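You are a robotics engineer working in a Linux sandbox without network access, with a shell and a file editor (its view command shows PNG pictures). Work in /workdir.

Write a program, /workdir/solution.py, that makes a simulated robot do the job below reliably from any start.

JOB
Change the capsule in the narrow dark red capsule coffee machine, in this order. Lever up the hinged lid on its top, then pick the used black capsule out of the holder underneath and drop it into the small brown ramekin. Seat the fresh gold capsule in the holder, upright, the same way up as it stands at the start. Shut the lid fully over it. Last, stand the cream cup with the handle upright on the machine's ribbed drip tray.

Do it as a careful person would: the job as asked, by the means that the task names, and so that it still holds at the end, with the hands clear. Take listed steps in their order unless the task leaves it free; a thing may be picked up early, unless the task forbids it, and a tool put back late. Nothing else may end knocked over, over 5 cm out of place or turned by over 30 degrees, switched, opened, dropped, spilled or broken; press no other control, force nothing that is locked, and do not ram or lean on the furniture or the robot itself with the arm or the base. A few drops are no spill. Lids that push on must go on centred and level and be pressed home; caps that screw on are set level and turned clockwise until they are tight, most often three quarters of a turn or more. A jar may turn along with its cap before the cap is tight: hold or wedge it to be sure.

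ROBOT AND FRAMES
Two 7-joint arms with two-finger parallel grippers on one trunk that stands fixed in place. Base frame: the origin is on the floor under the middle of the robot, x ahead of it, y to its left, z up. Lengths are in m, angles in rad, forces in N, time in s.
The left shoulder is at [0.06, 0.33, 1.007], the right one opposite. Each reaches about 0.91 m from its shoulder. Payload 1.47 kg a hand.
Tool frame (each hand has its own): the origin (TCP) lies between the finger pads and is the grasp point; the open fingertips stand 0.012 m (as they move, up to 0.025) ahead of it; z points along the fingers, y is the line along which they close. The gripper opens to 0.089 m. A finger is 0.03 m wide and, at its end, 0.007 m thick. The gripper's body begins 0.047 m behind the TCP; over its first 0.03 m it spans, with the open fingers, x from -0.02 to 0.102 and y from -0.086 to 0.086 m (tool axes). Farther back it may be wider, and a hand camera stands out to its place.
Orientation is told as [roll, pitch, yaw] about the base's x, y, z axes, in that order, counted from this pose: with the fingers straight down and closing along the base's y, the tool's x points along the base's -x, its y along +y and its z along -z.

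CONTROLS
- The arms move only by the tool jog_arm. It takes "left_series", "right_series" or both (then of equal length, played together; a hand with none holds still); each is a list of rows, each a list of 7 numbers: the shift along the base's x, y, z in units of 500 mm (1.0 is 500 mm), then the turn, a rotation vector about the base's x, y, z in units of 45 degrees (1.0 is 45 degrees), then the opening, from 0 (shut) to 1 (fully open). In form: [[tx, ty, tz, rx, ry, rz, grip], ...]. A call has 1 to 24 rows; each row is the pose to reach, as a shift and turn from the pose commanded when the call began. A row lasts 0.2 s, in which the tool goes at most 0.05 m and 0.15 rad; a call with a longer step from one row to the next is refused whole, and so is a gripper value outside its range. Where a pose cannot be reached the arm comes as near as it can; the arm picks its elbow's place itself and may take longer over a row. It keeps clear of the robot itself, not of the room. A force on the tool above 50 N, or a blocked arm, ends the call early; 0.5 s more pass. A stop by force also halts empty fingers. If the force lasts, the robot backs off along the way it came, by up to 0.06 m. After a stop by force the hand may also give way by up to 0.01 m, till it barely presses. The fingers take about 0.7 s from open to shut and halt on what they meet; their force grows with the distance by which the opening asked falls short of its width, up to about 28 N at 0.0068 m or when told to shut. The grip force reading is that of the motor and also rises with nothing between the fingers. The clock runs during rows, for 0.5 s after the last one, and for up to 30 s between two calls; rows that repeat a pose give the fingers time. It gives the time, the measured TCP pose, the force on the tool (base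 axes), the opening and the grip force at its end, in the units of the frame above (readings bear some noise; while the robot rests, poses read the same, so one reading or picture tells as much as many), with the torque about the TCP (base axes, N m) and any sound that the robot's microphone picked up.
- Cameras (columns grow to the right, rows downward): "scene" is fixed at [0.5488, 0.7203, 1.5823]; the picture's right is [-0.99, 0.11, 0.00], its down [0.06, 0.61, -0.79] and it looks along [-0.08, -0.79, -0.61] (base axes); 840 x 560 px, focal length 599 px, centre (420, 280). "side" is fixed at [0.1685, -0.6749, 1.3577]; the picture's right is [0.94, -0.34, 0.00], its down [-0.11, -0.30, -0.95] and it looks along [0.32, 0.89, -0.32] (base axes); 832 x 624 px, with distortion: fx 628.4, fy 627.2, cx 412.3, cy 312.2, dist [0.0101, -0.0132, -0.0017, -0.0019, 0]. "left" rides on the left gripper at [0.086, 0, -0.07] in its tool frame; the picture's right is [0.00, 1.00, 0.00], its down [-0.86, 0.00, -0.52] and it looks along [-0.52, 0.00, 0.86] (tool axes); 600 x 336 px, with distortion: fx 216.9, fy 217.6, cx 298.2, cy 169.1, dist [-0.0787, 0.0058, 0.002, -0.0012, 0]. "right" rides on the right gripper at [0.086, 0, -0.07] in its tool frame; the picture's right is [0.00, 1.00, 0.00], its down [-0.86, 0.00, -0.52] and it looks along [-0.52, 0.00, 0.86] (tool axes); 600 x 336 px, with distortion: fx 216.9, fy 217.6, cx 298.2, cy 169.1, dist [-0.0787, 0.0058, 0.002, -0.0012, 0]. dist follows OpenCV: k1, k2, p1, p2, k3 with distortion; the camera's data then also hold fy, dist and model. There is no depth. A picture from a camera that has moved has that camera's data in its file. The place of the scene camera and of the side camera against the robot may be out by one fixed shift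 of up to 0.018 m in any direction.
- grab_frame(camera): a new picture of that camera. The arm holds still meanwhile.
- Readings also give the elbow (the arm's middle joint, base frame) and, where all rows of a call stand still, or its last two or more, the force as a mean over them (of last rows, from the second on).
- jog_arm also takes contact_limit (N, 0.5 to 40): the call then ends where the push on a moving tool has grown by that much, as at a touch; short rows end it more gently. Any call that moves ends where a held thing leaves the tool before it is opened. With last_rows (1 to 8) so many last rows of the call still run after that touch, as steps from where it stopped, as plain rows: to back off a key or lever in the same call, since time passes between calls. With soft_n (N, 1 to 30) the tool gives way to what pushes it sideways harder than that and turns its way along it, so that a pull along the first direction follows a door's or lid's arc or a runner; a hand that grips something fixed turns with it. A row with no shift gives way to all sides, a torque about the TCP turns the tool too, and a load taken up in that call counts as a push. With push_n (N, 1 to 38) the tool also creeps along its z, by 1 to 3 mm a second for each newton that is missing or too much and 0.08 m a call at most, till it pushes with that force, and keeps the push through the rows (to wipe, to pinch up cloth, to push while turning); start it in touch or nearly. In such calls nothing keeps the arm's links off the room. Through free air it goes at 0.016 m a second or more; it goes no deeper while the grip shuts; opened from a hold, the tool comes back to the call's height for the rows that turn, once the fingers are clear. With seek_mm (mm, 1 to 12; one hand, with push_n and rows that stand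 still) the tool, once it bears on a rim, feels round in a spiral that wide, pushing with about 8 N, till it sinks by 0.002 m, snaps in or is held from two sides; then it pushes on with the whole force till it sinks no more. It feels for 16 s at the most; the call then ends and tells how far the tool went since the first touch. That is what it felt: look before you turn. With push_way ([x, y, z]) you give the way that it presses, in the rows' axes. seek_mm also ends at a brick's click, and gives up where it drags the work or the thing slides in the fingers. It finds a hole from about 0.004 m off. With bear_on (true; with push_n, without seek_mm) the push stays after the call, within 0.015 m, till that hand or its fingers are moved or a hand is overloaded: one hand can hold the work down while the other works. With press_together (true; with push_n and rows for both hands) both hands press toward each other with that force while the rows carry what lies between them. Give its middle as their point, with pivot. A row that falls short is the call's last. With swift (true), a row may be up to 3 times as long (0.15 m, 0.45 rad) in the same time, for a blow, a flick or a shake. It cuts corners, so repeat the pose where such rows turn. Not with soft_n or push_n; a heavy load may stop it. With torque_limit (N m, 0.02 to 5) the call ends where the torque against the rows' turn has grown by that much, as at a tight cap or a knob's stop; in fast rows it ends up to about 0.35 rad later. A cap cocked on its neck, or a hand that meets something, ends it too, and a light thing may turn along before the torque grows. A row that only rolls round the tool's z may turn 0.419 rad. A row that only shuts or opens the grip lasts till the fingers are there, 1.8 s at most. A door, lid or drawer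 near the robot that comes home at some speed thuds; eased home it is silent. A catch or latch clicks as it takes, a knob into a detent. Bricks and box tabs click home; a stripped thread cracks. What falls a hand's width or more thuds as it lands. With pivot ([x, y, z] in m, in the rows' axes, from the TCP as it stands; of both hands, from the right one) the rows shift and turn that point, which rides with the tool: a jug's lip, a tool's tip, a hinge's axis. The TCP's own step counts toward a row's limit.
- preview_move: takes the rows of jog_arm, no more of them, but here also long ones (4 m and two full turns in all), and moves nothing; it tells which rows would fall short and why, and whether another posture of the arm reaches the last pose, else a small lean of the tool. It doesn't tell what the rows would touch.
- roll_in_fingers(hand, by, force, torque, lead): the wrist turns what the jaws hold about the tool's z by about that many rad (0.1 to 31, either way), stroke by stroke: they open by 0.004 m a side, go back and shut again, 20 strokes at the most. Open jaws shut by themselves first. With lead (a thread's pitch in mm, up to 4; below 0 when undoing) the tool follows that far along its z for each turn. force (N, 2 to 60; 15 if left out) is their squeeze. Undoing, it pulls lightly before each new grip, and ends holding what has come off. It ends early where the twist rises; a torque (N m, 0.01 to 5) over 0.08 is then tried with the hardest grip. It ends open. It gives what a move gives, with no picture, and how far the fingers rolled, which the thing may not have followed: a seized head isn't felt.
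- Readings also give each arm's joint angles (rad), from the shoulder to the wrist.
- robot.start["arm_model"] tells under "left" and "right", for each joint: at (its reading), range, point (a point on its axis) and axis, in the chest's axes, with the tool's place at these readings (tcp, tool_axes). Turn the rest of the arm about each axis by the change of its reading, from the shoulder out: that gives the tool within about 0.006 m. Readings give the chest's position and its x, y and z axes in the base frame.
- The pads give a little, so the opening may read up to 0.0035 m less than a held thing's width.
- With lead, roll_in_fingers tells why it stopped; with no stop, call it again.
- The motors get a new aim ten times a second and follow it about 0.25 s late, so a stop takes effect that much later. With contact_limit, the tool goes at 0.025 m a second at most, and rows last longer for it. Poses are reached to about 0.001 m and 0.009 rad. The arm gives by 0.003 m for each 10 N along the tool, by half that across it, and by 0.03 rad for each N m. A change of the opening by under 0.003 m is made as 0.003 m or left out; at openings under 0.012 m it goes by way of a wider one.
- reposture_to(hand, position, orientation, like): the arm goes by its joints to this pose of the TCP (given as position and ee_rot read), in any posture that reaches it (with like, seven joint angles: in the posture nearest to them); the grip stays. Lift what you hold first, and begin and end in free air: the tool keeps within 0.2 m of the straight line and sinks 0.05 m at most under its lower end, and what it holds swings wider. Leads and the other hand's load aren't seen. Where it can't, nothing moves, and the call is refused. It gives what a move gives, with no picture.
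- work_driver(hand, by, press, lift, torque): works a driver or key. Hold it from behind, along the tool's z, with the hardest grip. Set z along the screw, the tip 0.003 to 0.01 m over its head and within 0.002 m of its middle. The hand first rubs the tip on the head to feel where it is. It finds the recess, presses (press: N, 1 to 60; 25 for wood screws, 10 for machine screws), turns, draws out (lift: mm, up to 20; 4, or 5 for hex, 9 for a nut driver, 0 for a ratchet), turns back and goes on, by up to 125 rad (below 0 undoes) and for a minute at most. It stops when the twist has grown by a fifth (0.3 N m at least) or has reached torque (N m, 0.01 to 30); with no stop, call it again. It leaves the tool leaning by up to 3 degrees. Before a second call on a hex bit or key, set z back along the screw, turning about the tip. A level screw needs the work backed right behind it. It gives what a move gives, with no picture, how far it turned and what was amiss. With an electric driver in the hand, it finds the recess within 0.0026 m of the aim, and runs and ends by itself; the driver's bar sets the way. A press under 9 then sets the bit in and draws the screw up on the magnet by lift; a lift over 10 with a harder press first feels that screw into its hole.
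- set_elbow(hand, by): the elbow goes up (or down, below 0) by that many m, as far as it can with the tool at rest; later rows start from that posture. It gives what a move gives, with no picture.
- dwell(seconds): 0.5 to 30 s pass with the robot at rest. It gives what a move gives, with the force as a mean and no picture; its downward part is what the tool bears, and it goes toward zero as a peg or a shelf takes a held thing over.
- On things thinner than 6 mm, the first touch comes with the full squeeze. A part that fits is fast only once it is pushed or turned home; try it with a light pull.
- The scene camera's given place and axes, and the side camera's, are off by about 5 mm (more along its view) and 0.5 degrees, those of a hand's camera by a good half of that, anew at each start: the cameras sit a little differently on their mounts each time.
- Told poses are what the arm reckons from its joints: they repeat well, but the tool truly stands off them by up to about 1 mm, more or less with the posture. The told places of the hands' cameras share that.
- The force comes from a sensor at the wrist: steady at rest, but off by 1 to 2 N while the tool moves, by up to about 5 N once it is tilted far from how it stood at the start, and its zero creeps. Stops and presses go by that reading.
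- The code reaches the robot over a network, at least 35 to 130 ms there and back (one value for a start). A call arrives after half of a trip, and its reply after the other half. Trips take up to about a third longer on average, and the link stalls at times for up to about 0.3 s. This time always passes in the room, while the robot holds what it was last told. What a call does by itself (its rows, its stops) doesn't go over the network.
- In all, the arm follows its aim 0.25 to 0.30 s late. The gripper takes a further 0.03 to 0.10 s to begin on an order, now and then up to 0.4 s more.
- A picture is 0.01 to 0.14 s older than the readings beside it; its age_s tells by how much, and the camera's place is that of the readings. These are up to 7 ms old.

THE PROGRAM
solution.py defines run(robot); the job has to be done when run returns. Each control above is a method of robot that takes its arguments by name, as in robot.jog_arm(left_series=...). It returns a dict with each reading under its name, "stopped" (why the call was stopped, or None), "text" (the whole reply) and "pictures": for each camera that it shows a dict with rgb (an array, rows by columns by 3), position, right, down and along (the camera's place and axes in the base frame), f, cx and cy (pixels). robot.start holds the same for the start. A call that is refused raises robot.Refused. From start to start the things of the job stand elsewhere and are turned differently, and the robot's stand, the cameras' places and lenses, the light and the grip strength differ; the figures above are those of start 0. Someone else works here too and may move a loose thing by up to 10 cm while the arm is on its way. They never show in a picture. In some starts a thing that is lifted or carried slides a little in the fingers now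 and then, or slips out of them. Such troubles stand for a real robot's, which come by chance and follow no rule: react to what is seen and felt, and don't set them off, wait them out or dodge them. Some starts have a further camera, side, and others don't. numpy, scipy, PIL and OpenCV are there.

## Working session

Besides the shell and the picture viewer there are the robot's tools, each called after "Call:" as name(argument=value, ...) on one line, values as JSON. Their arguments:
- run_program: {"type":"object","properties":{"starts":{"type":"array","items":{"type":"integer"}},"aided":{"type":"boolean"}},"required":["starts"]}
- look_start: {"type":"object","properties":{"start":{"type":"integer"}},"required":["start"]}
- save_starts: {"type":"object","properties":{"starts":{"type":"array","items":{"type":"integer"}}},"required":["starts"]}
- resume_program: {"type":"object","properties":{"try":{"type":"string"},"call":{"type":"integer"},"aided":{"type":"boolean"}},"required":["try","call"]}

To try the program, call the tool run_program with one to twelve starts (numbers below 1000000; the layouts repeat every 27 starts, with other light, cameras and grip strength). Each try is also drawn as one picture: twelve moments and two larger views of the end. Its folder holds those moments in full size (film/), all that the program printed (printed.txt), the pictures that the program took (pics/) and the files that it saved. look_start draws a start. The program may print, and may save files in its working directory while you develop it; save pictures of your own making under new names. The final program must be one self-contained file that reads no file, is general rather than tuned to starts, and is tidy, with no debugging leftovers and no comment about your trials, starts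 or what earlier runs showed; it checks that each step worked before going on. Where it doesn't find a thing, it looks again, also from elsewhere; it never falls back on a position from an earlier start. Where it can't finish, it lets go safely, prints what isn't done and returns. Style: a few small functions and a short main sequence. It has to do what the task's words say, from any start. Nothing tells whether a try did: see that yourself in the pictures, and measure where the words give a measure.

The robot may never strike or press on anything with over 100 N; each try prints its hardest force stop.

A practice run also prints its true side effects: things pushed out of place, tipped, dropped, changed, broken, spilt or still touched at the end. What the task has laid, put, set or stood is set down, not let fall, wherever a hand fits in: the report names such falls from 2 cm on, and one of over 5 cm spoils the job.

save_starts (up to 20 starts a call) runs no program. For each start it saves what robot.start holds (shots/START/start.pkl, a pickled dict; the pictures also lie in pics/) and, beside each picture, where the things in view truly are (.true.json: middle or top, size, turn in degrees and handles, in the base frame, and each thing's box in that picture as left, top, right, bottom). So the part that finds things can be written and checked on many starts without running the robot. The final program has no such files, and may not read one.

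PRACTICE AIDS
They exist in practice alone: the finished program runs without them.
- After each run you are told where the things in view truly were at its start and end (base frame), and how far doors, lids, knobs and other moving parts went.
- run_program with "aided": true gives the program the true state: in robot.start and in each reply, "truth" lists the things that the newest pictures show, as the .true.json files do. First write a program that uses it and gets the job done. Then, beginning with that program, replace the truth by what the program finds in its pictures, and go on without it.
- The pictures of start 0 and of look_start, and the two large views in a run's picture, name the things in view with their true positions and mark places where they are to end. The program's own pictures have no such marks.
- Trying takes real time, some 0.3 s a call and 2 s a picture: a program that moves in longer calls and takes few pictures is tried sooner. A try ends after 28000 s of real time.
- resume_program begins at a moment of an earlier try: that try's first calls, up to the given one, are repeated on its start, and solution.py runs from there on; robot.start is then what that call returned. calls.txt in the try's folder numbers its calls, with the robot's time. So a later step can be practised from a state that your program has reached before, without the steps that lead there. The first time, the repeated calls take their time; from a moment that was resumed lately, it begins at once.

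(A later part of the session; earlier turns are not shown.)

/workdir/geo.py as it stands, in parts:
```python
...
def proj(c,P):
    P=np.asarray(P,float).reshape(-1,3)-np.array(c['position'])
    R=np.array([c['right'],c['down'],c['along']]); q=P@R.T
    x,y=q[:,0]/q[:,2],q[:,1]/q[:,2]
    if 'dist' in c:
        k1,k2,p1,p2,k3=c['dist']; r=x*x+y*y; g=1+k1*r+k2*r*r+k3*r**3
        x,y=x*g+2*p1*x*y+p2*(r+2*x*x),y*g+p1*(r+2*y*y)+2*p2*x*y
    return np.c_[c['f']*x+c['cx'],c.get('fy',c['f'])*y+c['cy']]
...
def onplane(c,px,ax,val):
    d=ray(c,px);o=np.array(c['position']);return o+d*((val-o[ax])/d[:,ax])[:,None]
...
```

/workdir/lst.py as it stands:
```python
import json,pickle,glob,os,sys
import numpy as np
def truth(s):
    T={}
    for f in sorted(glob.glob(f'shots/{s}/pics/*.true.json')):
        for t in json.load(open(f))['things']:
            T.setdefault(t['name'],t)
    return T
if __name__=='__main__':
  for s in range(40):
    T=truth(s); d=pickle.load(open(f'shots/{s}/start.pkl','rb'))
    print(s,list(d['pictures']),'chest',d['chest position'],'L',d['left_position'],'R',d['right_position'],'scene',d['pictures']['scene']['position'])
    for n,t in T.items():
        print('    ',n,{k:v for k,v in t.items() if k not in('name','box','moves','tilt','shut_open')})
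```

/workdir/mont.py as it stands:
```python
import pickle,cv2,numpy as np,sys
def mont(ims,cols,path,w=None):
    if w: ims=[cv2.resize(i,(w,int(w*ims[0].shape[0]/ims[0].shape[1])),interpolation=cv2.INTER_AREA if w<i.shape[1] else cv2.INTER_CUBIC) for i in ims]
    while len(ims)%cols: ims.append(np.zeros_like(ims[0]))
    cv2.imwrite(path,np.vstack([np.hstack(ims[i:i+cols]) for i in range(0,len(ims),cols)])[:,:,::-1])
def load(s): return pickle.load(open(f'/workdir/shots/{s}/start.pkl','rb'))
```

View /workdir/runs/013_start7/film.png

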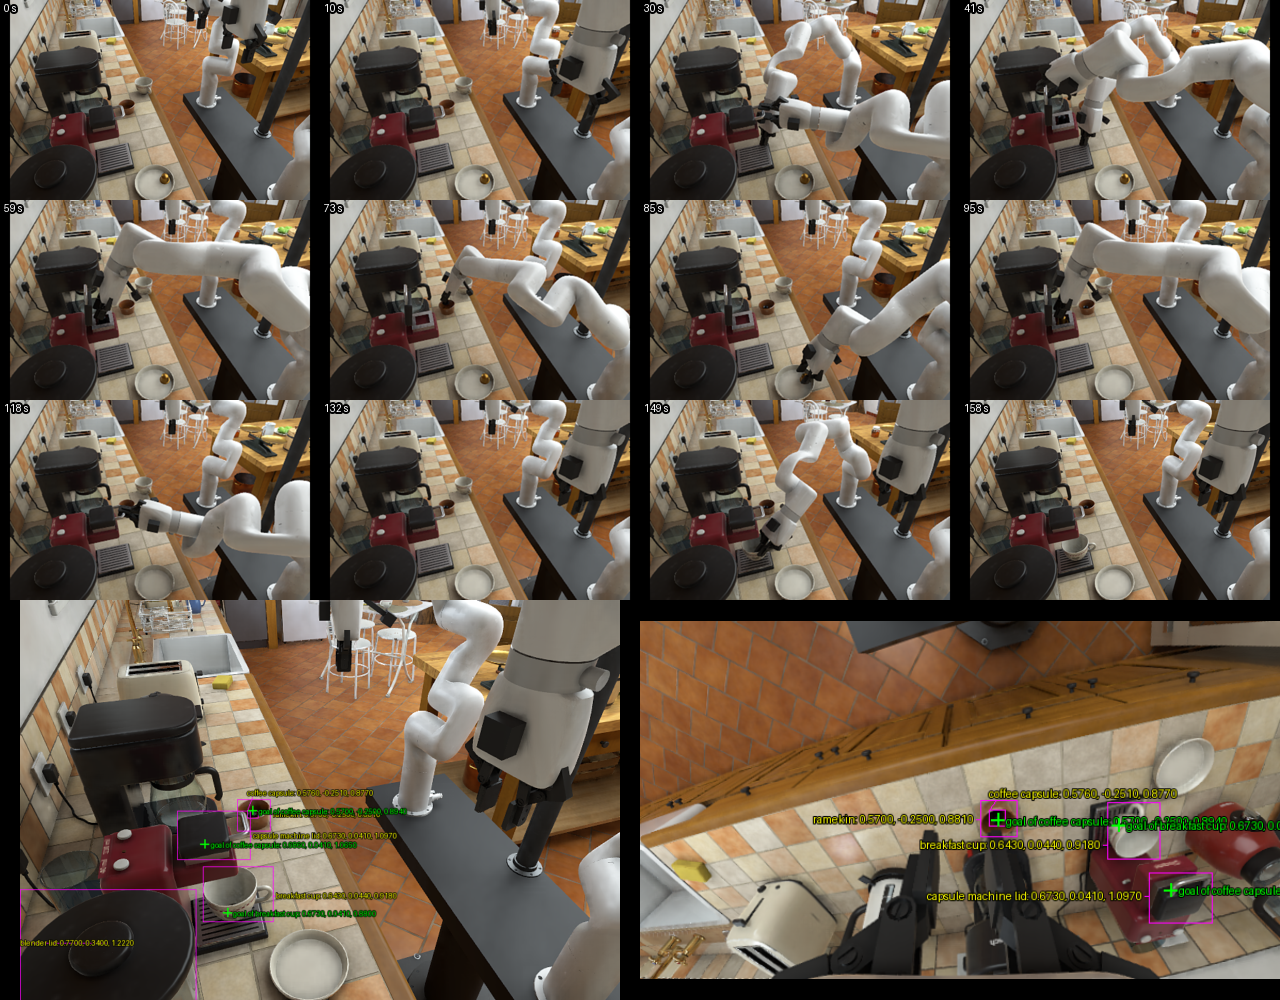

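```bash
cd /workdir && cut -c1-230 runs/013_start7/log.txt | sed -n 1,45p; cat > data.py <<'E'
import pickle,glob,cv2,numpy as np
def pic(f):
    p=pickle.load(open(f,'rb')); p['rgb']=cv2.imdecode(p.pop('png'),1); p['file']=f; return p
def pics(tag,runs='01[1-9]_*'):
    return [pic(f) for f in sorted(glob.glob(f'/workdir/runs/{runs}/p*_{tag}.pkl'))]
E
python3 - <<'E'
from data import *
from mont import *
P=[pic(f) for f in sorted(glob.glob('runs/013_start7/p*.pkl')) if 'scene' not in f]
ims=[]
for p in P:
    i=p['rgb'][::-1,::-1].copy(); cv2.putText(i,p['file'].split('/')[-1],(5,15),0,.5,(255,255,0),1); ims.append(i)
mont(ims,3,'v/a.png')
print(P[3]['T'])
E
```

```text
1 1.6 jog l  [0.3299 0.2804 1.2497] F [-0.4 -0.6 -0.1] o 0 g 0.0888 q [ 0.6 -0.5 -0.2  1.6 -0.1  2.  -2.6]   ne lid-0.0 amekin[0.57,-0.25,0.881]/0/-176.0 gold[0.51,0.185,0.877]/0/180.0 holder[0.685,0.04,1.065]//-90.0 st cup[0.443,
2 3.1 jog r  [ 0.3297 -0.28    1.25  ] F [-0.3 -0.3  0.5] o 0 g 0.0888 q [ 0.7 -0.5 -0.3  1.6 -0.2  2.  -2.5]   
3 pic scene find_loose_things<open_lid 
4 pic left find_loose_things<open_lid 
5 pic right find_loose_things<open_lid 
6 6.2 jog l find_machine_closely<open_lid [0.5151 0.0395 1.1297] F [-0.2 -0.3  0.1] o 0 g 0.0888 q [ 0.7 -0.1  0.   1.9 -0.4  1.  -2.3]   e dish[0.55,0.19,0.871]/0/180.0
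7 pic left find_machine_closely<open_lid 
8 7.2 jog l withdraw<open_lid [0.5151 0.0399 1.13  ] F [-0.2 -0.3  0.3] o 0 g 0.0888 q [ 0.7 -0.1  0.   1.9 -0.4  1.  -2.3]   
9 preview withdraw<open_lid []
10 9.7 jog l withdraw<open_lid [0.3296 0.2805 1.2501] F [-0.5 -0.4 -0.1] o 0 g 0.0888 q [ 0.5 -0.5 -0.2  1.6 -0.1  2.  -2.6]   
11 preview hold_down<open_lid []
12 14.9 jog r hold_down<open_lid [ 0.6195 -0.0086  0.9308] F [ 0.  -0.3  0.3] o 0 g 0.0 q [ 2.7 -0.6 -2.1  1.9 -0.7  0.6 -2.6]   
13 17.2 jog r touch<hold_down [ 0.6198 -0.0092  0.9087] F [-0.4 -0.5  1.2] o 0 g 0.0 q [ 2.7 -0.7 -2.1  1.9 -0.9  0.5 -2.5] STOP 8 (right hand): touch  
14 19.9 jog r hold_down<open_lid [ 0.6201 -0.009   0.9086] F [-10.2 -10.   28.4] o 0 g 0.0 q [ 2.7 -0.7 -2.1  1.9 -0.9  0.5 -2.5]   
15 24.5 jog l pinch_bar<open_lid [0.4575 0.1487 1.1455] F [-0.1 -0.5  0.3] o 32 g 0.0321 q [ 0.3 -0.7  0.2  2.6 -0.3  0.3 -1.5]   
16 27.5 jog l pinch_bar<open_lid [0.5715 0.0604 1.0962] F [-0.1 -0.5  0.1] o 31 g 0.0321 q [-0.4  0.4  1.1  2.4  0.2 -1.2 -2. ]   
17 29.7 jog l pinch_bar<open_lid [0.6033 0.0451 1.0976] F [ 0.  -0.4  0.3] o 31 g 0.0321 q [-0.4  0.5  1.   2.3  0.2 -1.2 -2.1]   
18 30.8 jog l fingers<pinch_bar [0.6038 0.045  1.0969] F [ 0.  -0.8  0. ] o 3 g 0.01 q [-0.3  0.5  1.   2.3  0.2 -1.2 -2.1] STOP 1 (left hand): the force on the tool passed its limit at 50 N (the readings are from after the stop) 
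19 31.6 jog l release_catch<open_lid [0.6048 0.0444 1.0975] F [ 2.7 -3.4 -1.4] o 4 g 0.01 q [-0.4  0.5  1.   2.3  0.2 -1.1 -2.1]   
20 32.4 jog l release_catch<open_lid [0.6052 0.0452 1.0982] F [  2.3  -1.4 -15.1] o 4 g 0.01 q [-0.4  0.5  1.1  2.3  0.2 -1.1 -2.1]   ne lid0.1 holder[0.686,0.041,1.065]//-90.0
21 33.3 jog l release_catch<open_lid [0.607  0.0451 1.1004] F [  4.1   0.1 -26.3] o 9 g 0.01 q [-0.4  0.5  1.1  2.3  0.2 -1.1 -2.1]   holder[0.687,0.04,1.067]//-90.0
22 34.1 jog l release_catch<open_lid [0.6085 0.0453 1.1027] F [  5.    0.1 -29.7] o 11 g 0.01 q [-0.4  0.5  1.1  2.3  0.2 -1.1 -2.1]   holder[0.689,0.041,1.069]//-90.0
23 35.0 jog l release_catch<open_lid [0.6102 0.0436 1.1285] F [ 5.2 -0.2 -0.9] o 1 g 0.01 q [-0.4  0.4  1.1  2.3  0.2 -1.1 -2.1]   ne lid16.5 holder[0.686,0.04,1.065]//-90.0
24 39.2 jog l open_lid [0.704  0.0447 1.2114] F [-4.9  2.2 -6.6] o 3 g 0.01 q [ 0.1  0.2  0.4  1.6  0.1  0.4 -1.5]   ne lid80.0
25 41.2 jog l fingers<release_bar [0.7039 0.0446 1.2121] F [ 0.2 -0.5  0.2] o 3 g 0.0324 q [ 0.1  0.2  0.4  1.6  0.1  0.4 -1.5]   
26 42.8 jog l release_bar<open_lid [0.6559 0.0747 1.2498] F [ 0.1 -0.8  0.2] o 3 g 0.0324 q [ 0.  -0.   0.4  1.7  0.3  0.5 -1.6]   
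27 45.4 jog r open_lid [ 0.6214 -0.0083  0.9476] F [ 0.  -0.2  0.1] o 1 g 0.0 q [ 2.7 -0.6 -2.   1.8 -0.8  0.6 -2.6]   
28 47.4 jog r open_lid [ 0.5519 -0.0654  1.0056] F [-0.1 -0.3  0.2] o 1 g 0.0 q [ 2.  -0.5 -1.5  2.1 -0.6  0.6 -2.7]   
29 48.3 jog r withdraw<open_lid [ 0.5372 -0.0657  1.0051] F [ 0.  -0.6  0.2] o 1 g 0.0 q [ 2.  -0.5 -1.4  2.2 -0.6  0.6 -2.7]   
30 preview withdraw<open_lid []
31 51.9 jog r withdraw<open_lid [ 0.3307 -0.2781  1.2498] F [ 0.2 -0.1 -0.2] o 1 g 0.0 q [ 1.3 -0.7 -0.5  1.6 -0.4  2.1 -2.2]   
32 53.9 rep r unwind<withdraw [ 0.3302 -0.2799  1.2503] F [ 0.1 -0.4 -0.1] o 1 g 0.0 q [ 0.4 -0.5 -0.1  1.6 -0.1  2.  -2.6]   
33 58.3 jog l take_used_capsule<remove_used_capsule [0.6539 0.04   1.1749] F [ 0.2 -0.6 -0.2] o 1 g 0.0888 q [ 0.2  0.4  0.5  1.2 -0.5  1.2 -2.5]   
34 pic left find_holder<take_used_capsule used[0.686,0.039,1.078]/0/179.0
35 59.5 jog l take_used_capsule<remove_used_capsule [0.6847 0.0399 1.1266] F [ 0.2 -0.4  0.2] o 0 g 0.0405 q [ 0.2  0.4  0.4  1.2 -0.5  1.1 -2.4]   
36 pic left note<take_used_capsule 
37 61.8 jog l touch<take_used_capsule [0.6848 0.0401 1.1069] F [ 0.1 -0.2  0.4] o 0 g 0.0405 q [ 0.2  0.4  0.4  1.3 -0.5  1.  -2.4] STOP 7 (left hand): touch  
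38 62.8 jog l take_used_capsule<remove_used_capsule [0.6848 0.0396 1.1078] F [ 0.1 -0.3  0.2] o 0 g 0.0405 q [ 0.2  0.4  0.4  1.3 -0.5  1.1 -2.4]   ne lid79.9
39 64.0 jog l fingers<take_used_capsule [0.6848 0.0397 1.108 ] F [ 0.  -0.3  0.2] o 1 g 0.0243 q [ 0.2  0.4  0.4  1.3 -0.5  1.1 -2.4]   used[0.687,0.04,1.079]/0/179.0
40 66.6 jog l take_used_capsule<remove_used_capsule [0.5903 0.0387 1.1363] F [-0.1 -0.3  0.2] o 0 g 0.0243 q [ 0.1  0.1  0.5  1.6 -0.4  1.  -2.4]   used[0.592,0.039,1.107]/0/179.0
41 preview drop_in_ramekin<remove_used_capsule []
42 71.0 jog l drop_in_ramekin<remove_used_capsule [ 0.571  -0.2497  0.9538] F [ 0.  -0.3 -0.1] o 0 g 0.0243 q [ 0.7  0.9  0.5  1.  -0.8  1.  -2.2]   used[0.573,-0.25,0.924]/0/160.0
43 pic left find_ramekin<drop_in_ramekin used[0.573,-0.25,0.925]/0/160.0
44 72.8 jog l drop_in_ramekin<remove_used_capsule [ 0.5706 -0.251   0.9539] F [-0.2 -0.3  0.3] o 1 g 0.0243 q [ 0.7  0.9  0.5  1.  -0.8  1.  -2.2]   used[0.573,-0.251,0.924]/0/160.0
45 75.0 jog l touch<drop_in_ramekin [ 0.5708 -0.2502  0.9247] F [ 0.  -0.3  0.3] o 0 g 0.0243 q [ 0.7  0.9  0.5  1.1 -0.8  0.9 -2.2]   used[0.573,-0.25,0.895]/0/160.0
{'capsule machine lid': {'name': 'capsule machine lid', 'centre': [0.724, 0.04, 1.147], 'handles': [[0.715, 0.04, 1.204]], 'moves': 'turns', 'axis': [0.0, 1.0, 0.0], 'pivot': [0.729, 0.04, 1.092], 'now': 80.0, 'shut_open': [0.0, 80.0]}, 'ramekin': {'name': 'ramekin', 'centre': [0.57, -0.25, 0.881], 'size': [0.082, 0.082, 0.042], 'yaw': -176.0, 'tilt': 0, 'foot_top_z': [0.86, 0.902]}, 'gold': {'name': 'coffee capsule', 'centre': [0.51, 0.185, 0.877], 'size': [0.037, 0.035, 0.027], 'yaw': 180.0, 'tilt': 0, 'foot_top_z': [0.864, 0.891]}, 'capsule holder': {'name': 'capsule holder', 'top': [0.686, 0.04, 1.065], 'size': [0.044, 0.044], 'yaw':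 -90.0}, 'breakfast cup': {'name': 'breakfast cup', 'centre': [0.443, -0.372, 0.898], 'size': [0.132, 0.095, 0.077], 'yaw': 107.0, 'tilt': 0, 'foot_top_z': [0.86, 0.937]}, 'capsule machine drip tray': {'name': 'capsule machine drip tray', 'top': [0.673, 0.04, 0.88], 'size': [0.1, 0.11], 'yaw': -90.0}, 'blender lid': {'name': 'blender lid', 'centre': [0.77, 0.34, 1.222], 'size': [0.148, 0.144, 0.039], 'yaw': -90.0, 'tilt': 0, 'foot_top_z': [1.203, 1.242], 'handles': [[0.77, 0.34, 1.236]]}, 'capsule machine power switch': {'name': 'capsule machine power switch', 'centre': [0.731, 0.0, 1.0], 'handles': [[0.725, 0.0, 0.995]], 'moves': 'turns', 'axis': [0.0, -1.0, 0.0], 'pivot': [0.741, 0.0, 0.995], 'now': 0.2, 'shut_open': [0.0, 50.0]}, 'long coffee button': {'name': 'long coffee button', 'centre': [0.811, 0.004, 1.091], 'handles': [[0.811, 0.004, 1.094]], 'moves': 'slides', 'axis': [0.0, 0.0, -1.0], 'now': -0.0, 'shut_open': [0.0, 0.003]}, 'espresso button': {'name': 'espresso button', 'centre': [0.81, 0.076, 1.091], 'handles': [[0.81, 0.076, 1.094]], 'moves': 'slides', 'axis': [0.0, 0.0, -1.0], 'now': -0.0, 'shut_open': [0.0, 0.003]}, 'capsule coffee machine': {'name': 'capsule coffee machine', 'centre': [0.773, 0.04, 0.972], 'size': [0.13, 0.335, 0.225], 'yaw': -90.0, 'tilt': 0, 'foot_top_z': [0.86, 1.085]}, 'capsule dish': {'name': 'capsule dish', 'centre': [0.55, 0.19, 0.871], 'size': [0.14, 0.14, 0.021], 'yaw': 180.0, 'tilt': 0, 'foot_top_z': [0.86, 0.881]}, 'blender jug': {'name': 'blender jug', 'centre': [0.77, 0.315, 1.113], 'size': [0.19, 0.136, 0.205], 'yaw': -90.0, 'tilt': 0, 'foot_top_z': [1.01, 1.215], 'handles': [[0.77, 0.232, 1.137]]}, 'blender speed dial': {'name': 'blender speed dial', 'centre': [0.677, 0.34, 0.945], 'handles': [[0.678, 0.34, 0.945]], 'moves':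 'turns', 'axis': [1.0, 0.0, -0.06], 'pivot': [0.689, 0.34, 0.944], 'now': 0.0, 'shut_open': [0.0, 120.0]}, 'clear water tank': {'name': 'clear water tank', 'centre': [0.894, 0.041, 0.972], 'size': [0.084, 0.08, 0.2], 'yaw': -89.0, 'tilt': 0, 'foot_top_z': [0.872, 1.072]}, 'coffee jug': {'name': 'coffee jug', 'centre': [0.722, -0.28, 0.966], 'size': [0.173, 0.128, 0.132], 'yaw': -180.0, 'tilt': 0, 'foot_top_z': [0.899, 1.032], 'handles': [[0.646, -0.28, 0.977]]}, 'candle drawer': {'name': 'candle drawer', 'centre': [0.573, -0.111, 0.68], 'handles': [[0.389, -0.111, 0.701]], 'moves': 'slides', 'axis': [-1.0, 0.0, 0.0], 'now': 0.0, 'shut_open': [0.0, 0.328]}, 'coffee machine switch': {'name': 'coffee machine switch', 'centre': [0.665, -0.338, 0.878], 'handles': [[0.663, -0.34, 0.871]], 'moves': 'turns', 'axis': [0.55, -0.83, 0.0], 'pivot': [0.666, -0.337, 0.878], 'now': -7.0, 'shut_open': [-7.0, 7.0]}, 'coffee machine': {'name': 'coffee machine', 'centre': [0.782, -0.28, 1.007], 'size': [0.18, 0.251, 0.294], 'yaw': -90.0, 'tilt': 0, 'foot_top_z': [0.86, 1.154]}, 'capsule coffee machine cord': {'name': 'capsule coffee machine cord', 'centre': [0.959, -0.07, 0.878], 'corners': [[1.033, -0.115, 0.891], [1.034, -0.109, 0.941], [0.83, -0.022, 0.88], [0.83, -0.022, 0.88]], 'top_z': 0.955}, 'coffee machine lid': {'name': 'coffee machine lid', 'centre': [0.788, -0.28, 1.166], 'handles': [[0.655, -0.28, 1.165]], 'moves': 'turns', 'axis': [0.0, 1.0, 0.0], 'pivot': [0.902, -0.28, 1.158], 'now': -0.0, 'shut_open': [0.0, 100.0]}, 'used': {'name': 'coffee capsule', 'centre': [0.686, 0.039, 1.078], 'size': [0.037, 0.035, 0.027], 'yaw': 179.0, 'tilt': 0, 'foot_top_z': [1.065, 1.092]}}
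```

View /workdir/v/a.png

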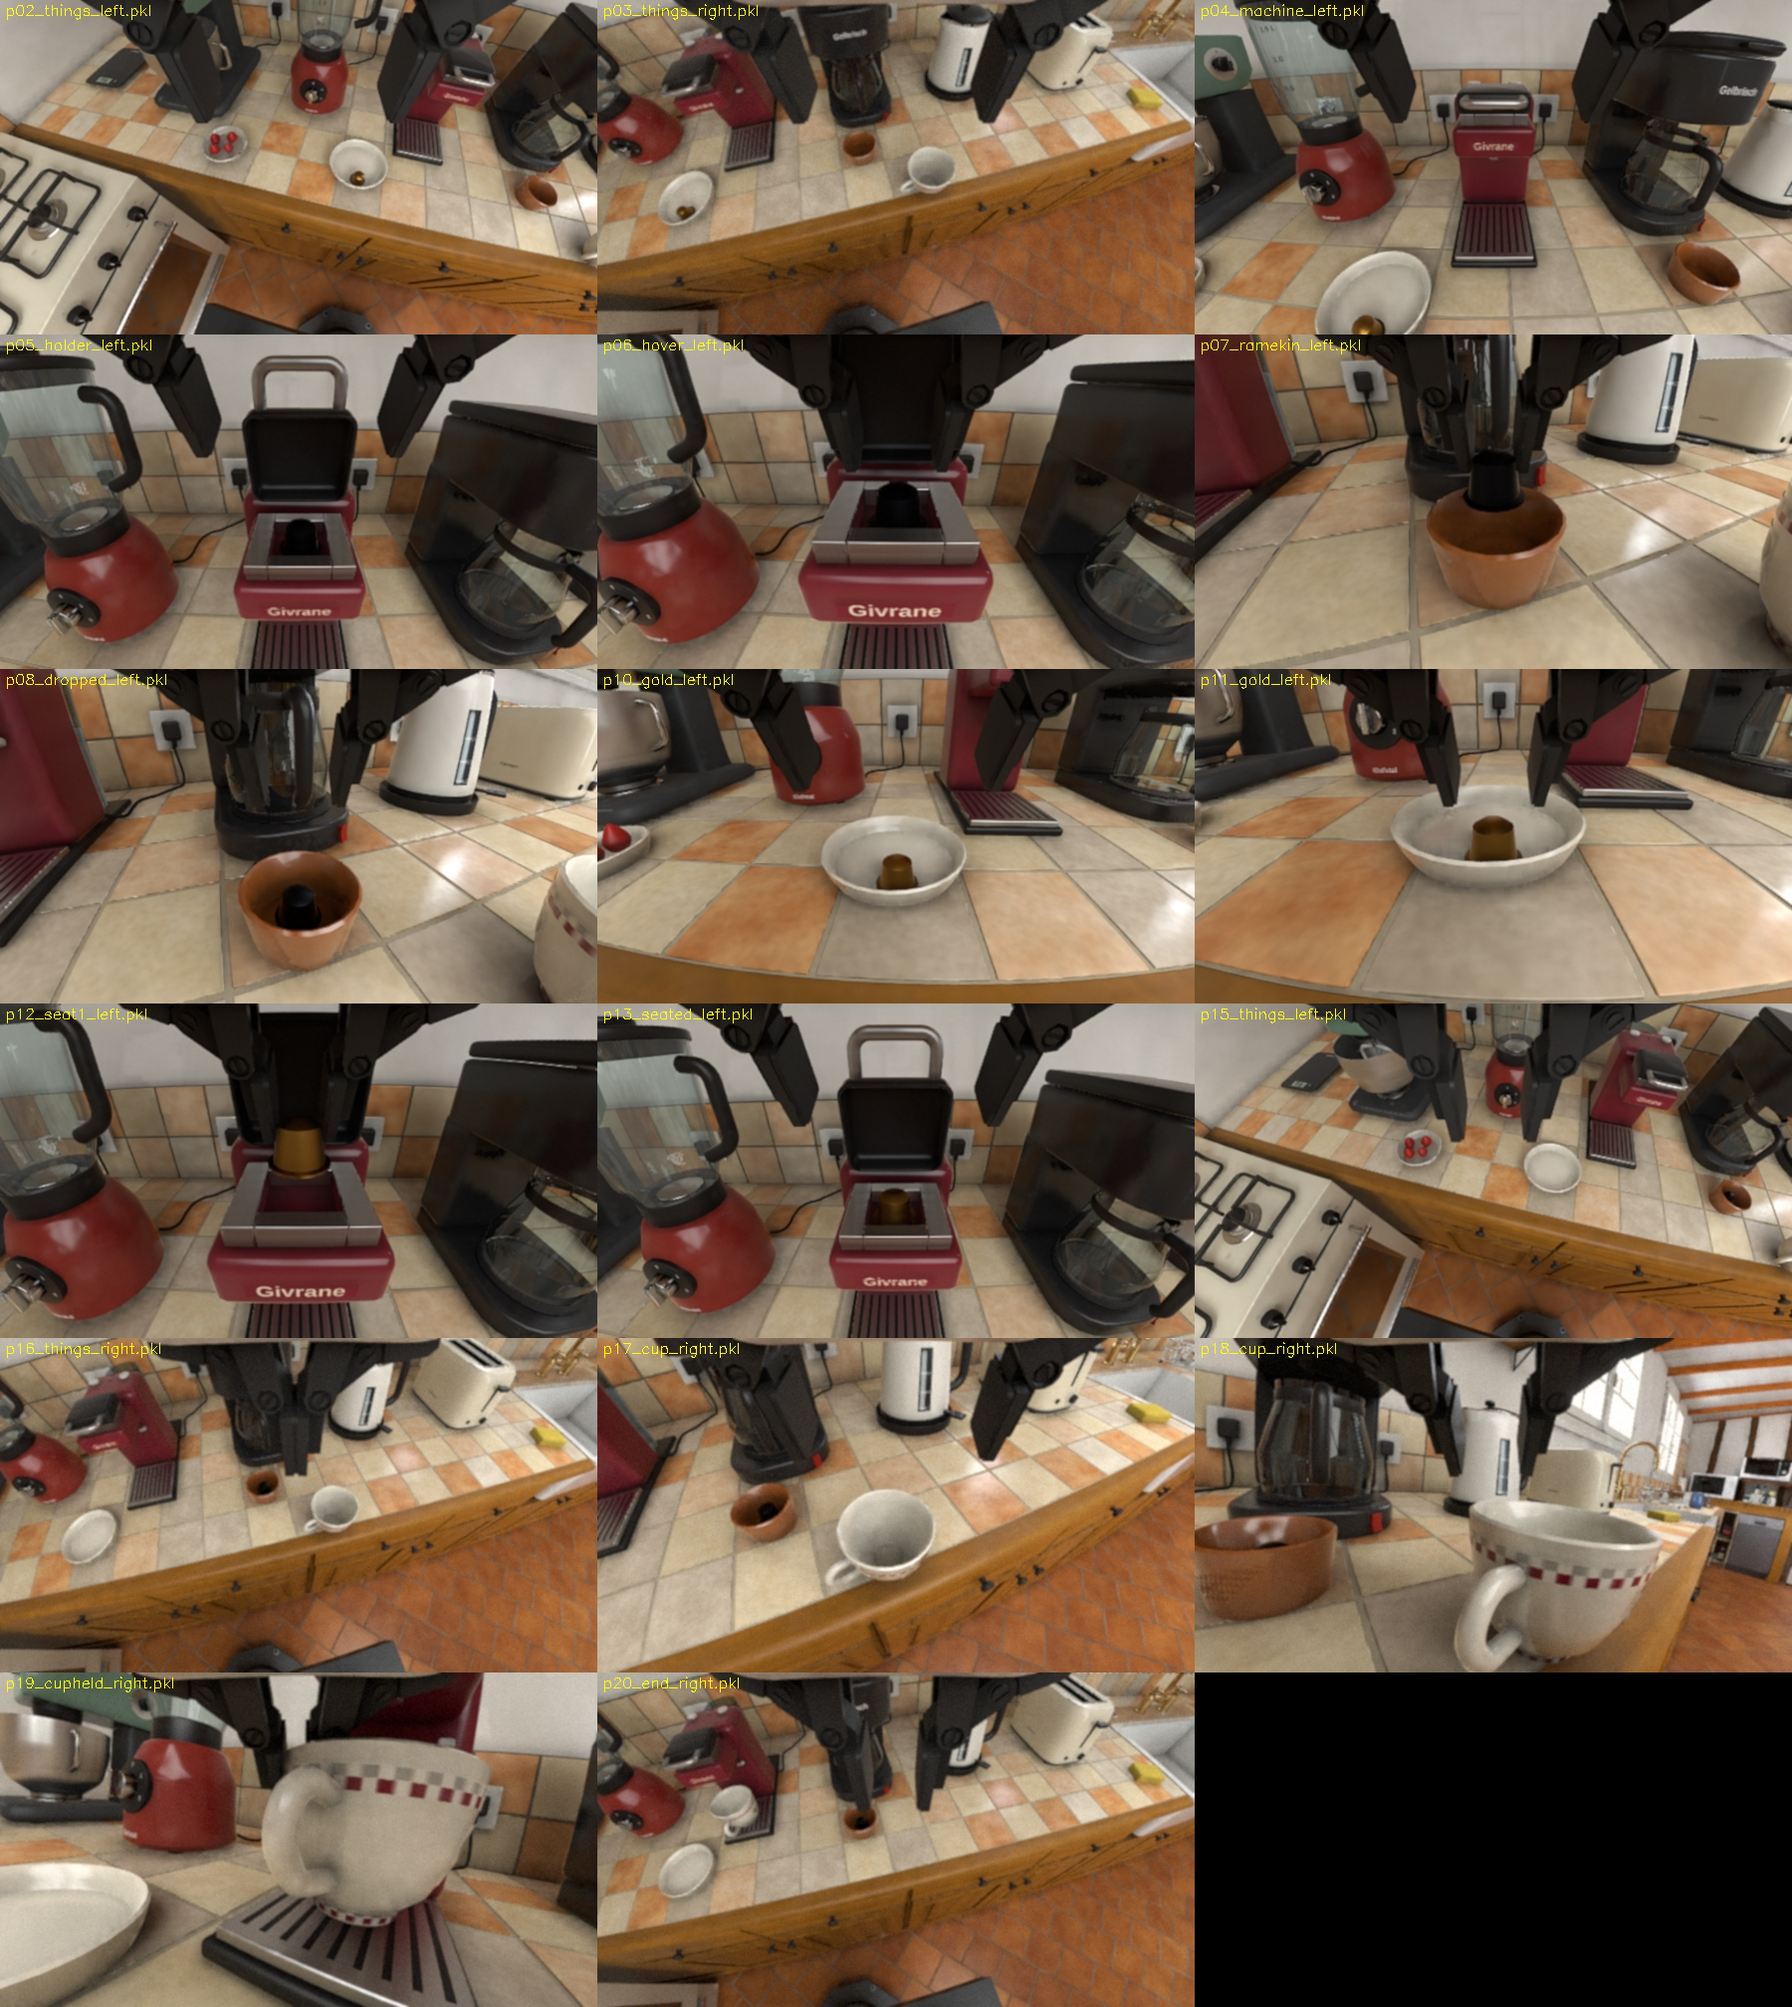

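```bash
cd /workdir && python3 - <<'E'
from mont import *
ims=[];A=[]
for s in range(40):
    d=load(s)
    for c in('left','right'):
        A.append(d['pictures'][c]['rgb'][::-1,::-1].astype(float))
A=np.array(A)
m=np.median(A,0); 
g=(255*(m/255)**.6).astype(np.uint8)
a=cv2.resize(g[:150,120:480],None,fx=4,fy=4,interpolation=cv2.INTER_CUBIC)
cr=[cv2.resize((255*(A[i]/255)**.6).astype(np.uint8)[:150,120:480],None,fx=2,fy=2,interpolation=cv2.INTER_CUBIC) for i in (0,3,8,13)]
cv2.imwrite('v/a.png',np.vstack([a,np.hstack(cr[:2]),np.hstack(cr[2:])])[:,:,::-1])
print({k:v for k,v in load(0)['pictures']['left'].items() if k!='rgb'})
print([ (load(s)['left_finger_gap'],load(s)['right_finger_gap']) for s in range(5)])
E
```

```text
{'position': array([0.1961, 0.1505, 1.383 ]), 'right': array([-0.0022,  1.    , -0.0018]), 'down': array([0.8548, 0.0028, 0.519 ]), 'along': array([ 5.190e-01, -4.000e-04, -8.548e-01]), 'f': 216.9, 'cx': 298.2, 'cy': 169.1, 'fy': 217.6, 'dist': array([-0.0787,  0.0058,  0.002 , -0.0012,  0.    ]), 'model': 'radial', 'age_s': 0.103}
[(0.0889, 0.0889), (0.0888, 0.0888), (0.0888, 0.0888), (0.0888, 0.0888), (0.0887, 0.0887)]
```

View /workdir/v/a.png

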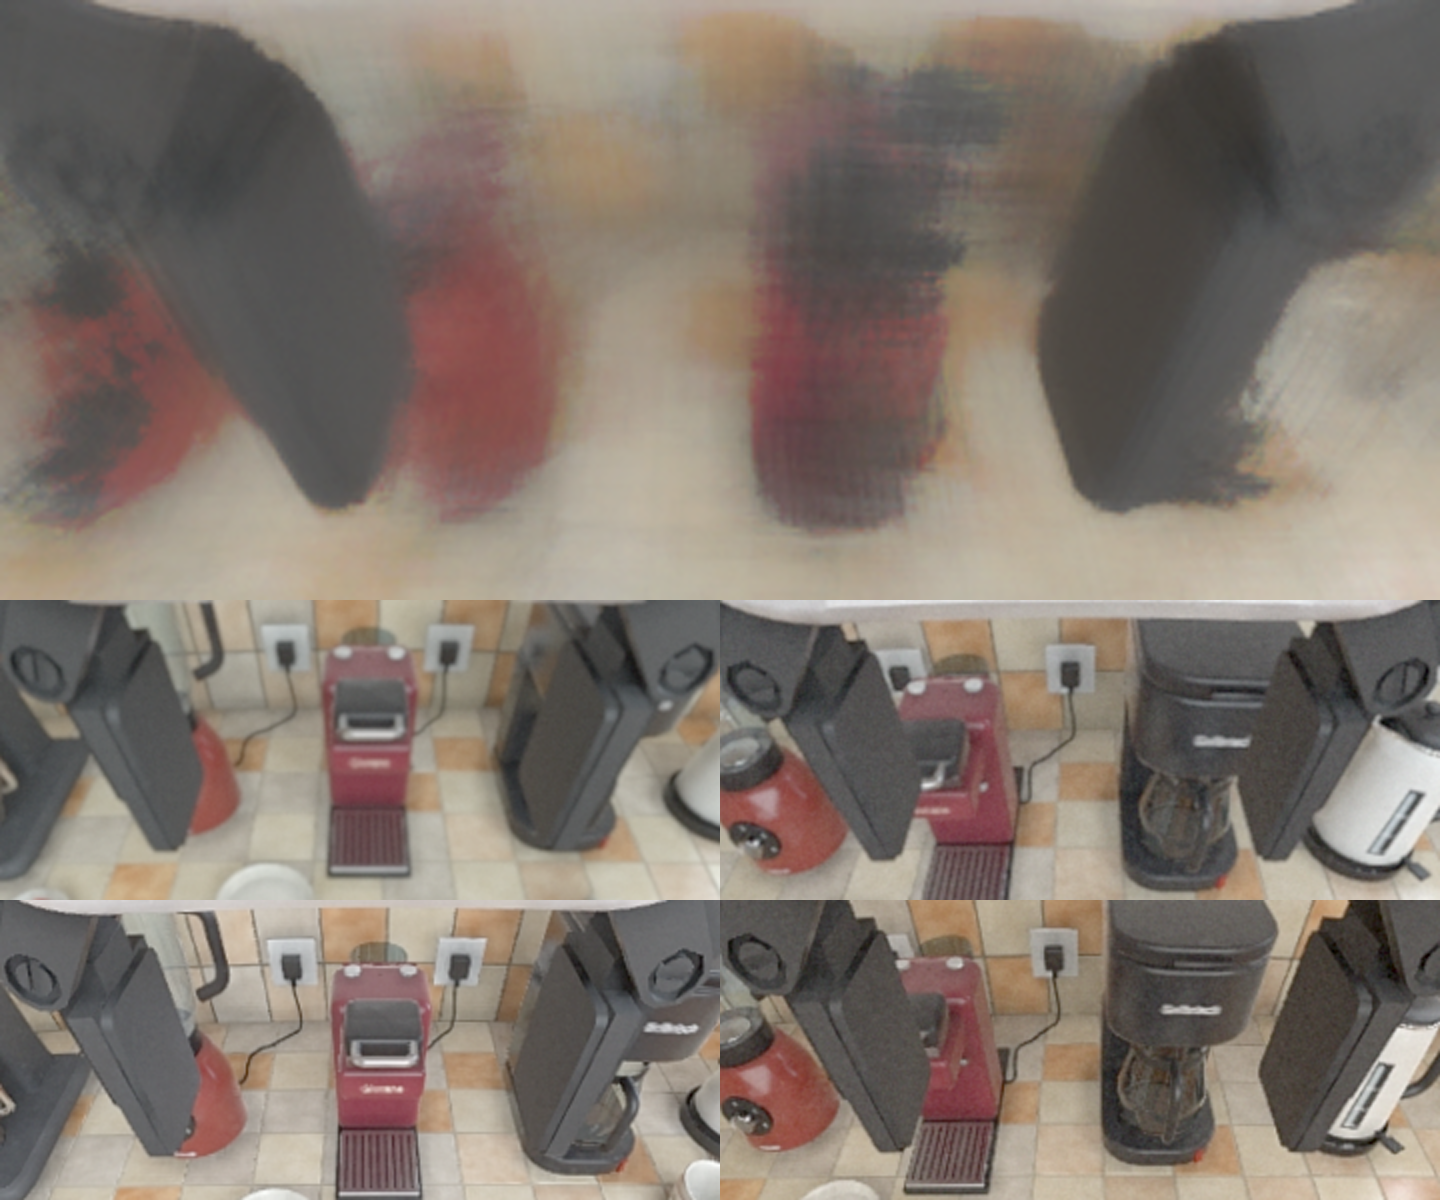

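```bash
cd /workdir && cat > tr.py <<'E'
import numpy as np,json,glob,pickle
from lst import truth
def toward(y): return np.array([np.cos(np.radians(y)),np.sin(np.radians(y)),0])
def things(T):
    o={}
    if 'capsule holder' in T:
        t=T['capsule holder']; o['machine']=np.r_[t['top'][:2],t['yaw']+90]
    elif 'capsule machine lid' in T:
        t=T['capsule machine lid']; yaw=np.degrees(np.arctan2(t['axis'][1],t['axis'][0]))-90; o['machine']=np.r_[(np.array(t['pivot'])-.043*toward(yaw))[:2],yaw]
    if 'capsule machine lid' in T:
        t=T['capsule machine lid']; o['lid']=t['now']
    if 'ramekin' in T: o['ramekin']=np.r_[T['ramekin']['centre'][:2],T['ramekin']['foot_top_z'][0]]
    if 'breakfast cup' in T:
        t=T['breakfast cup']; o['handle']=t['yaw']; o['cup']=np.r_[t['centre'][:2],t['foot_top_z'][0]]-.0185*toward(t['yaw'])
    for k,n in(('gold','gold'),('gold','coffee capsule'),('used','used'),('dish','capsule dish')):
        if n in T: t=T[n]; o[k]=np.r_[t['centre'][:2],t['foot_top_z'][0]]; o[k+'_tilt']=t['tilt']
    return o
E
python3 - <<'E'
from mont import *; from geo import *; from tr import *
np.set_printoptions(precision=2,suppress=True,linewidth=200)
C={}
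for s in range(40):
    d=load(s); o=things(truth(s)); m=o['machine']
    at=lambda u,v,z:np.r_[m[:2],z]+u*toward(m[2])+v*toward(m[2]+90)
    pts={'head':at(-.044,.03,1.055),'body':at(.046,0,.93),'ram':o['ramekin']+[0,0,.035],'cup':o['cup']+[0,0,.07],'gold':o['gold']+[0,0,.015],'dish':o['gold']+[.05,0,.003],'blend':at(.085,.3,.97),'wood':at(-.305,-.2,.85)}
    for c,p in d['pictures'].items():
        L=np.log(cv2.blur(p['rgb'],(3,3))+8.)
        for k,P in pts.items():
            x,y=proj(p,P)[0].round().astype(int)
            if 0<=x<L.shape[1] and 0<=y<L.shape[0]:
                r,g,b=L[y,x]; C.setdefault((k,c),[]).append([r-g,b-g,g])
        r,g,b=np.median(L.reshape(-1,3),0); C.setdefault(('med',c),[]).append([r-g,b-g,g])
for k in sorted(C):
    a=np.array(C[k]); print(k,len(a),*np.percentile(a,[10,50,90],axis=0).T)
p=load(0)['pictures']['left']
cam=dict(p,position=np.array([.086,0,-.07]),right=[0,1,0],down=[-.855,0,-.519],along=[-.519,0,.855])
un=lambda x,y:[599-(120+(x+.5)/4-.5),335-((y+.5)/4-.5)]
for q in [(300,75),(342,140),(410,350),(378,480),(350,510)]: print(onplane(cam,un(*q),1,.0444)*1000)
for q in [(1150,75),(1105,140),(1040,340),(1075,490),(1100,510)]: print(onplane(cam,un(*q),1,-.0444)*1000)
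for q in [(315,505),(225,380),(110,240),(1130,508),(1200,430),(1300,280)]: print(onplane(cam,un(*q),0,.015)*1000)
E
```

```text
('blend', 'left') 40 [0.   0.46 0.7 ] [-0.08 -0.02  0.02] [3.74 4.02 4.43]
('blend', 'right') 40 [0.3  0.48 0.63] [-0.06 -0.02  0.02] [4.02 4.34 4.7 ]
('blend', 'scene') 34 [0.07 0.37 0.89] [-0.14 -0.07  0.  ] [3.47 3.64 4.02]
('blend', 'side') 28 [0.19 0.78 0.93] [-0.18 -0.12  0.01] [3.28 3.75 4.16]
('body', 'left') 40 [0.95 0.99 1.04] [0.15 0.2  0.24] [3.37 3.51 3.67]
('body', 'right') 40 [0.94 0.99 1.04] [0.12 0.18 0.24] [3.4  3.47 3.66]
('body', 'scene') 40 [0.05 0.4  0.8 ] [-0.06  0.02  0.11] [3.33 3.85 4.33]
('body', 'side') 40 [0.05 0.59 0.82] [-0.16 -0.02  0.11] [3.58 3.99 4.84]
('cup', 'left') 38 [-0.02 -0.01  0.04] [-0.11 -0.07 -0.04] [4.86 5.   5.13]
('cup', 'right') 40 [-0.03 -0.01  0.02] [-0.11 -0.08 -0.03] [4.84 4.93 5.08]
('cup', 'scene') 40 [-0.03  0.01  0.04] [-0.13 -0.09 -0.03] [4.5  4.69 4.85]
('cup', 'side') 40 [-0.02  0.02  0.06] [-0.13 -0.09 -0.06] [4.64 4.86 5.03]
('dish', 'left') 40 [-0.01  0.01  0.04] [-0.09 -0.06 -0.03] [5.09 5.2  5.32]
('dish', 'right') 40 [-0.01  0.02  0.04] [-0.1  -0.07 -0.02] [5.09 5.16 5.26]
('dish', 'scene') 40 [-0.03  0.01  0.04] [-0.1  -0.06 -0.03] [5.   5.18 5.3 ]
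('dish', 'side') 40 [-0.02  0.01  0.04] [-0.11 -0.06 -0.03] [5.02 5.13 5.22]
('gold', 'left') 40 [0.25 0.32 0.41] [-0.96 -0.77 -0.64] [4.03 4.39 4.53]
('gold', 'right') 40 [0.26 0.32 0.41] [-0.97 -0.74 -0.63] [3.97 4.26 4.53]
('gold', 'scene') 40 [0.18 0.31 0.38] [-0.94 -0.79 -0.43] [3.8  4.23 4.7 ]
('gold', 'side') 40 [0.23 0.31 0.36] [-0.96 -0.85 -0.5 ] [3.92 4.14 4.56]
('head', 'left') 40 [0.6  0.86 0.97] [0.07 0.11 0.17] [3.63 3.8  4.12]
('head', 'right') 40 [0.   0.04 0.76] [-0.07 -0.02  0.1 ] [3.71 3.87 4.03]
('head', 'scene') 40 [0.03 0.26 0.76] [-0.16 -0.05  0.06] [3.58 4.49 4.94]
('head', 'side') 40 [0.16 0.53 0.88] [-0.11 -0.02  0.07] [3.58 4.09 4.64]
('med', 'left') 40 [0.23 0.26 0.31] [-0.33 -0.27 -0.22] [4.46 4.56 4.71]
('med', 'right') 40 [0.28 0.32 0.35] [-0.42 -0.38 -0.33] [4.42 4.52 4.64]
('med', 'scene') 40 [0.08 0.17 0.24] [-0.25 -0.19 -0.11] [4.55 4.67 4.82]
('med', 'side') 40 [0.09 0.16 0.24] [-0.22 -0.17 -0.13] [4.58 4.73 4.81]
('ram', 'left') 40 [0.5  0.53 0.59] [-0.85 -0.74 -0.56] [3.58 3.81 3.99]
('ram', 'right') 40 [0.49 0.55 0.59] [-0.83 -0.74 -0.63] [3.61 3.78 3.93]
('ram', 'scene') 40 [0.47 0.56 0.62] [-0.83 -0.73 -0.57] [3.29 3.56 3.83]
('ram', 'side') 40 [0.43 0.54 0.67] [-0.83 -0.68 -0.38] [3.09 3.66 4.19]
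('wood', 'left') 40 [0.3  0.36 0.4 ] [-0.85 -0.74 -0.59] [4.39 4.56 4.67]
('wood', 'right') 40 [0.33 0.37 0.41] [-0.95 -0.84 -0.64] [4.37 4.47 4.65]
('wood', 'scene') 40 [0.26 0.39 0.47] [-0.78 -0.56 -0.31] [4.16 4.46 4.68]
('wood', 'side') 40 [0.3  0.36 0.45] [-0.82 -0.52 -0.32] [4.04 4.51 4.66]
[[-10.68  44.4  -28.75]]
[[-15.56  44.4  -19.3 ]]
[[-13.97  44.4    9.48]]
[[ 9.17 44.4  11.14]]
[[18.02 44.4   6.8 ]]
[[-11.05 -44.4  -28.43]]
[[-16.69 -44.4  -18.58]]
[[-15.24 -44.4    8.87]]
[[ 10.83 -44.4   11.26]]
[[ 17.92 -44.4    6.96]]
[[15.   50.46  9.21]]
[[ 15.    52.51 -10.37]]
[[ 15.    55.78 -26.79]]
[[ 15.   -49.96   9.84]]
[[ 15.   -52.88  -3.19]]
[[ 15.   -54.   -22.35]]
```

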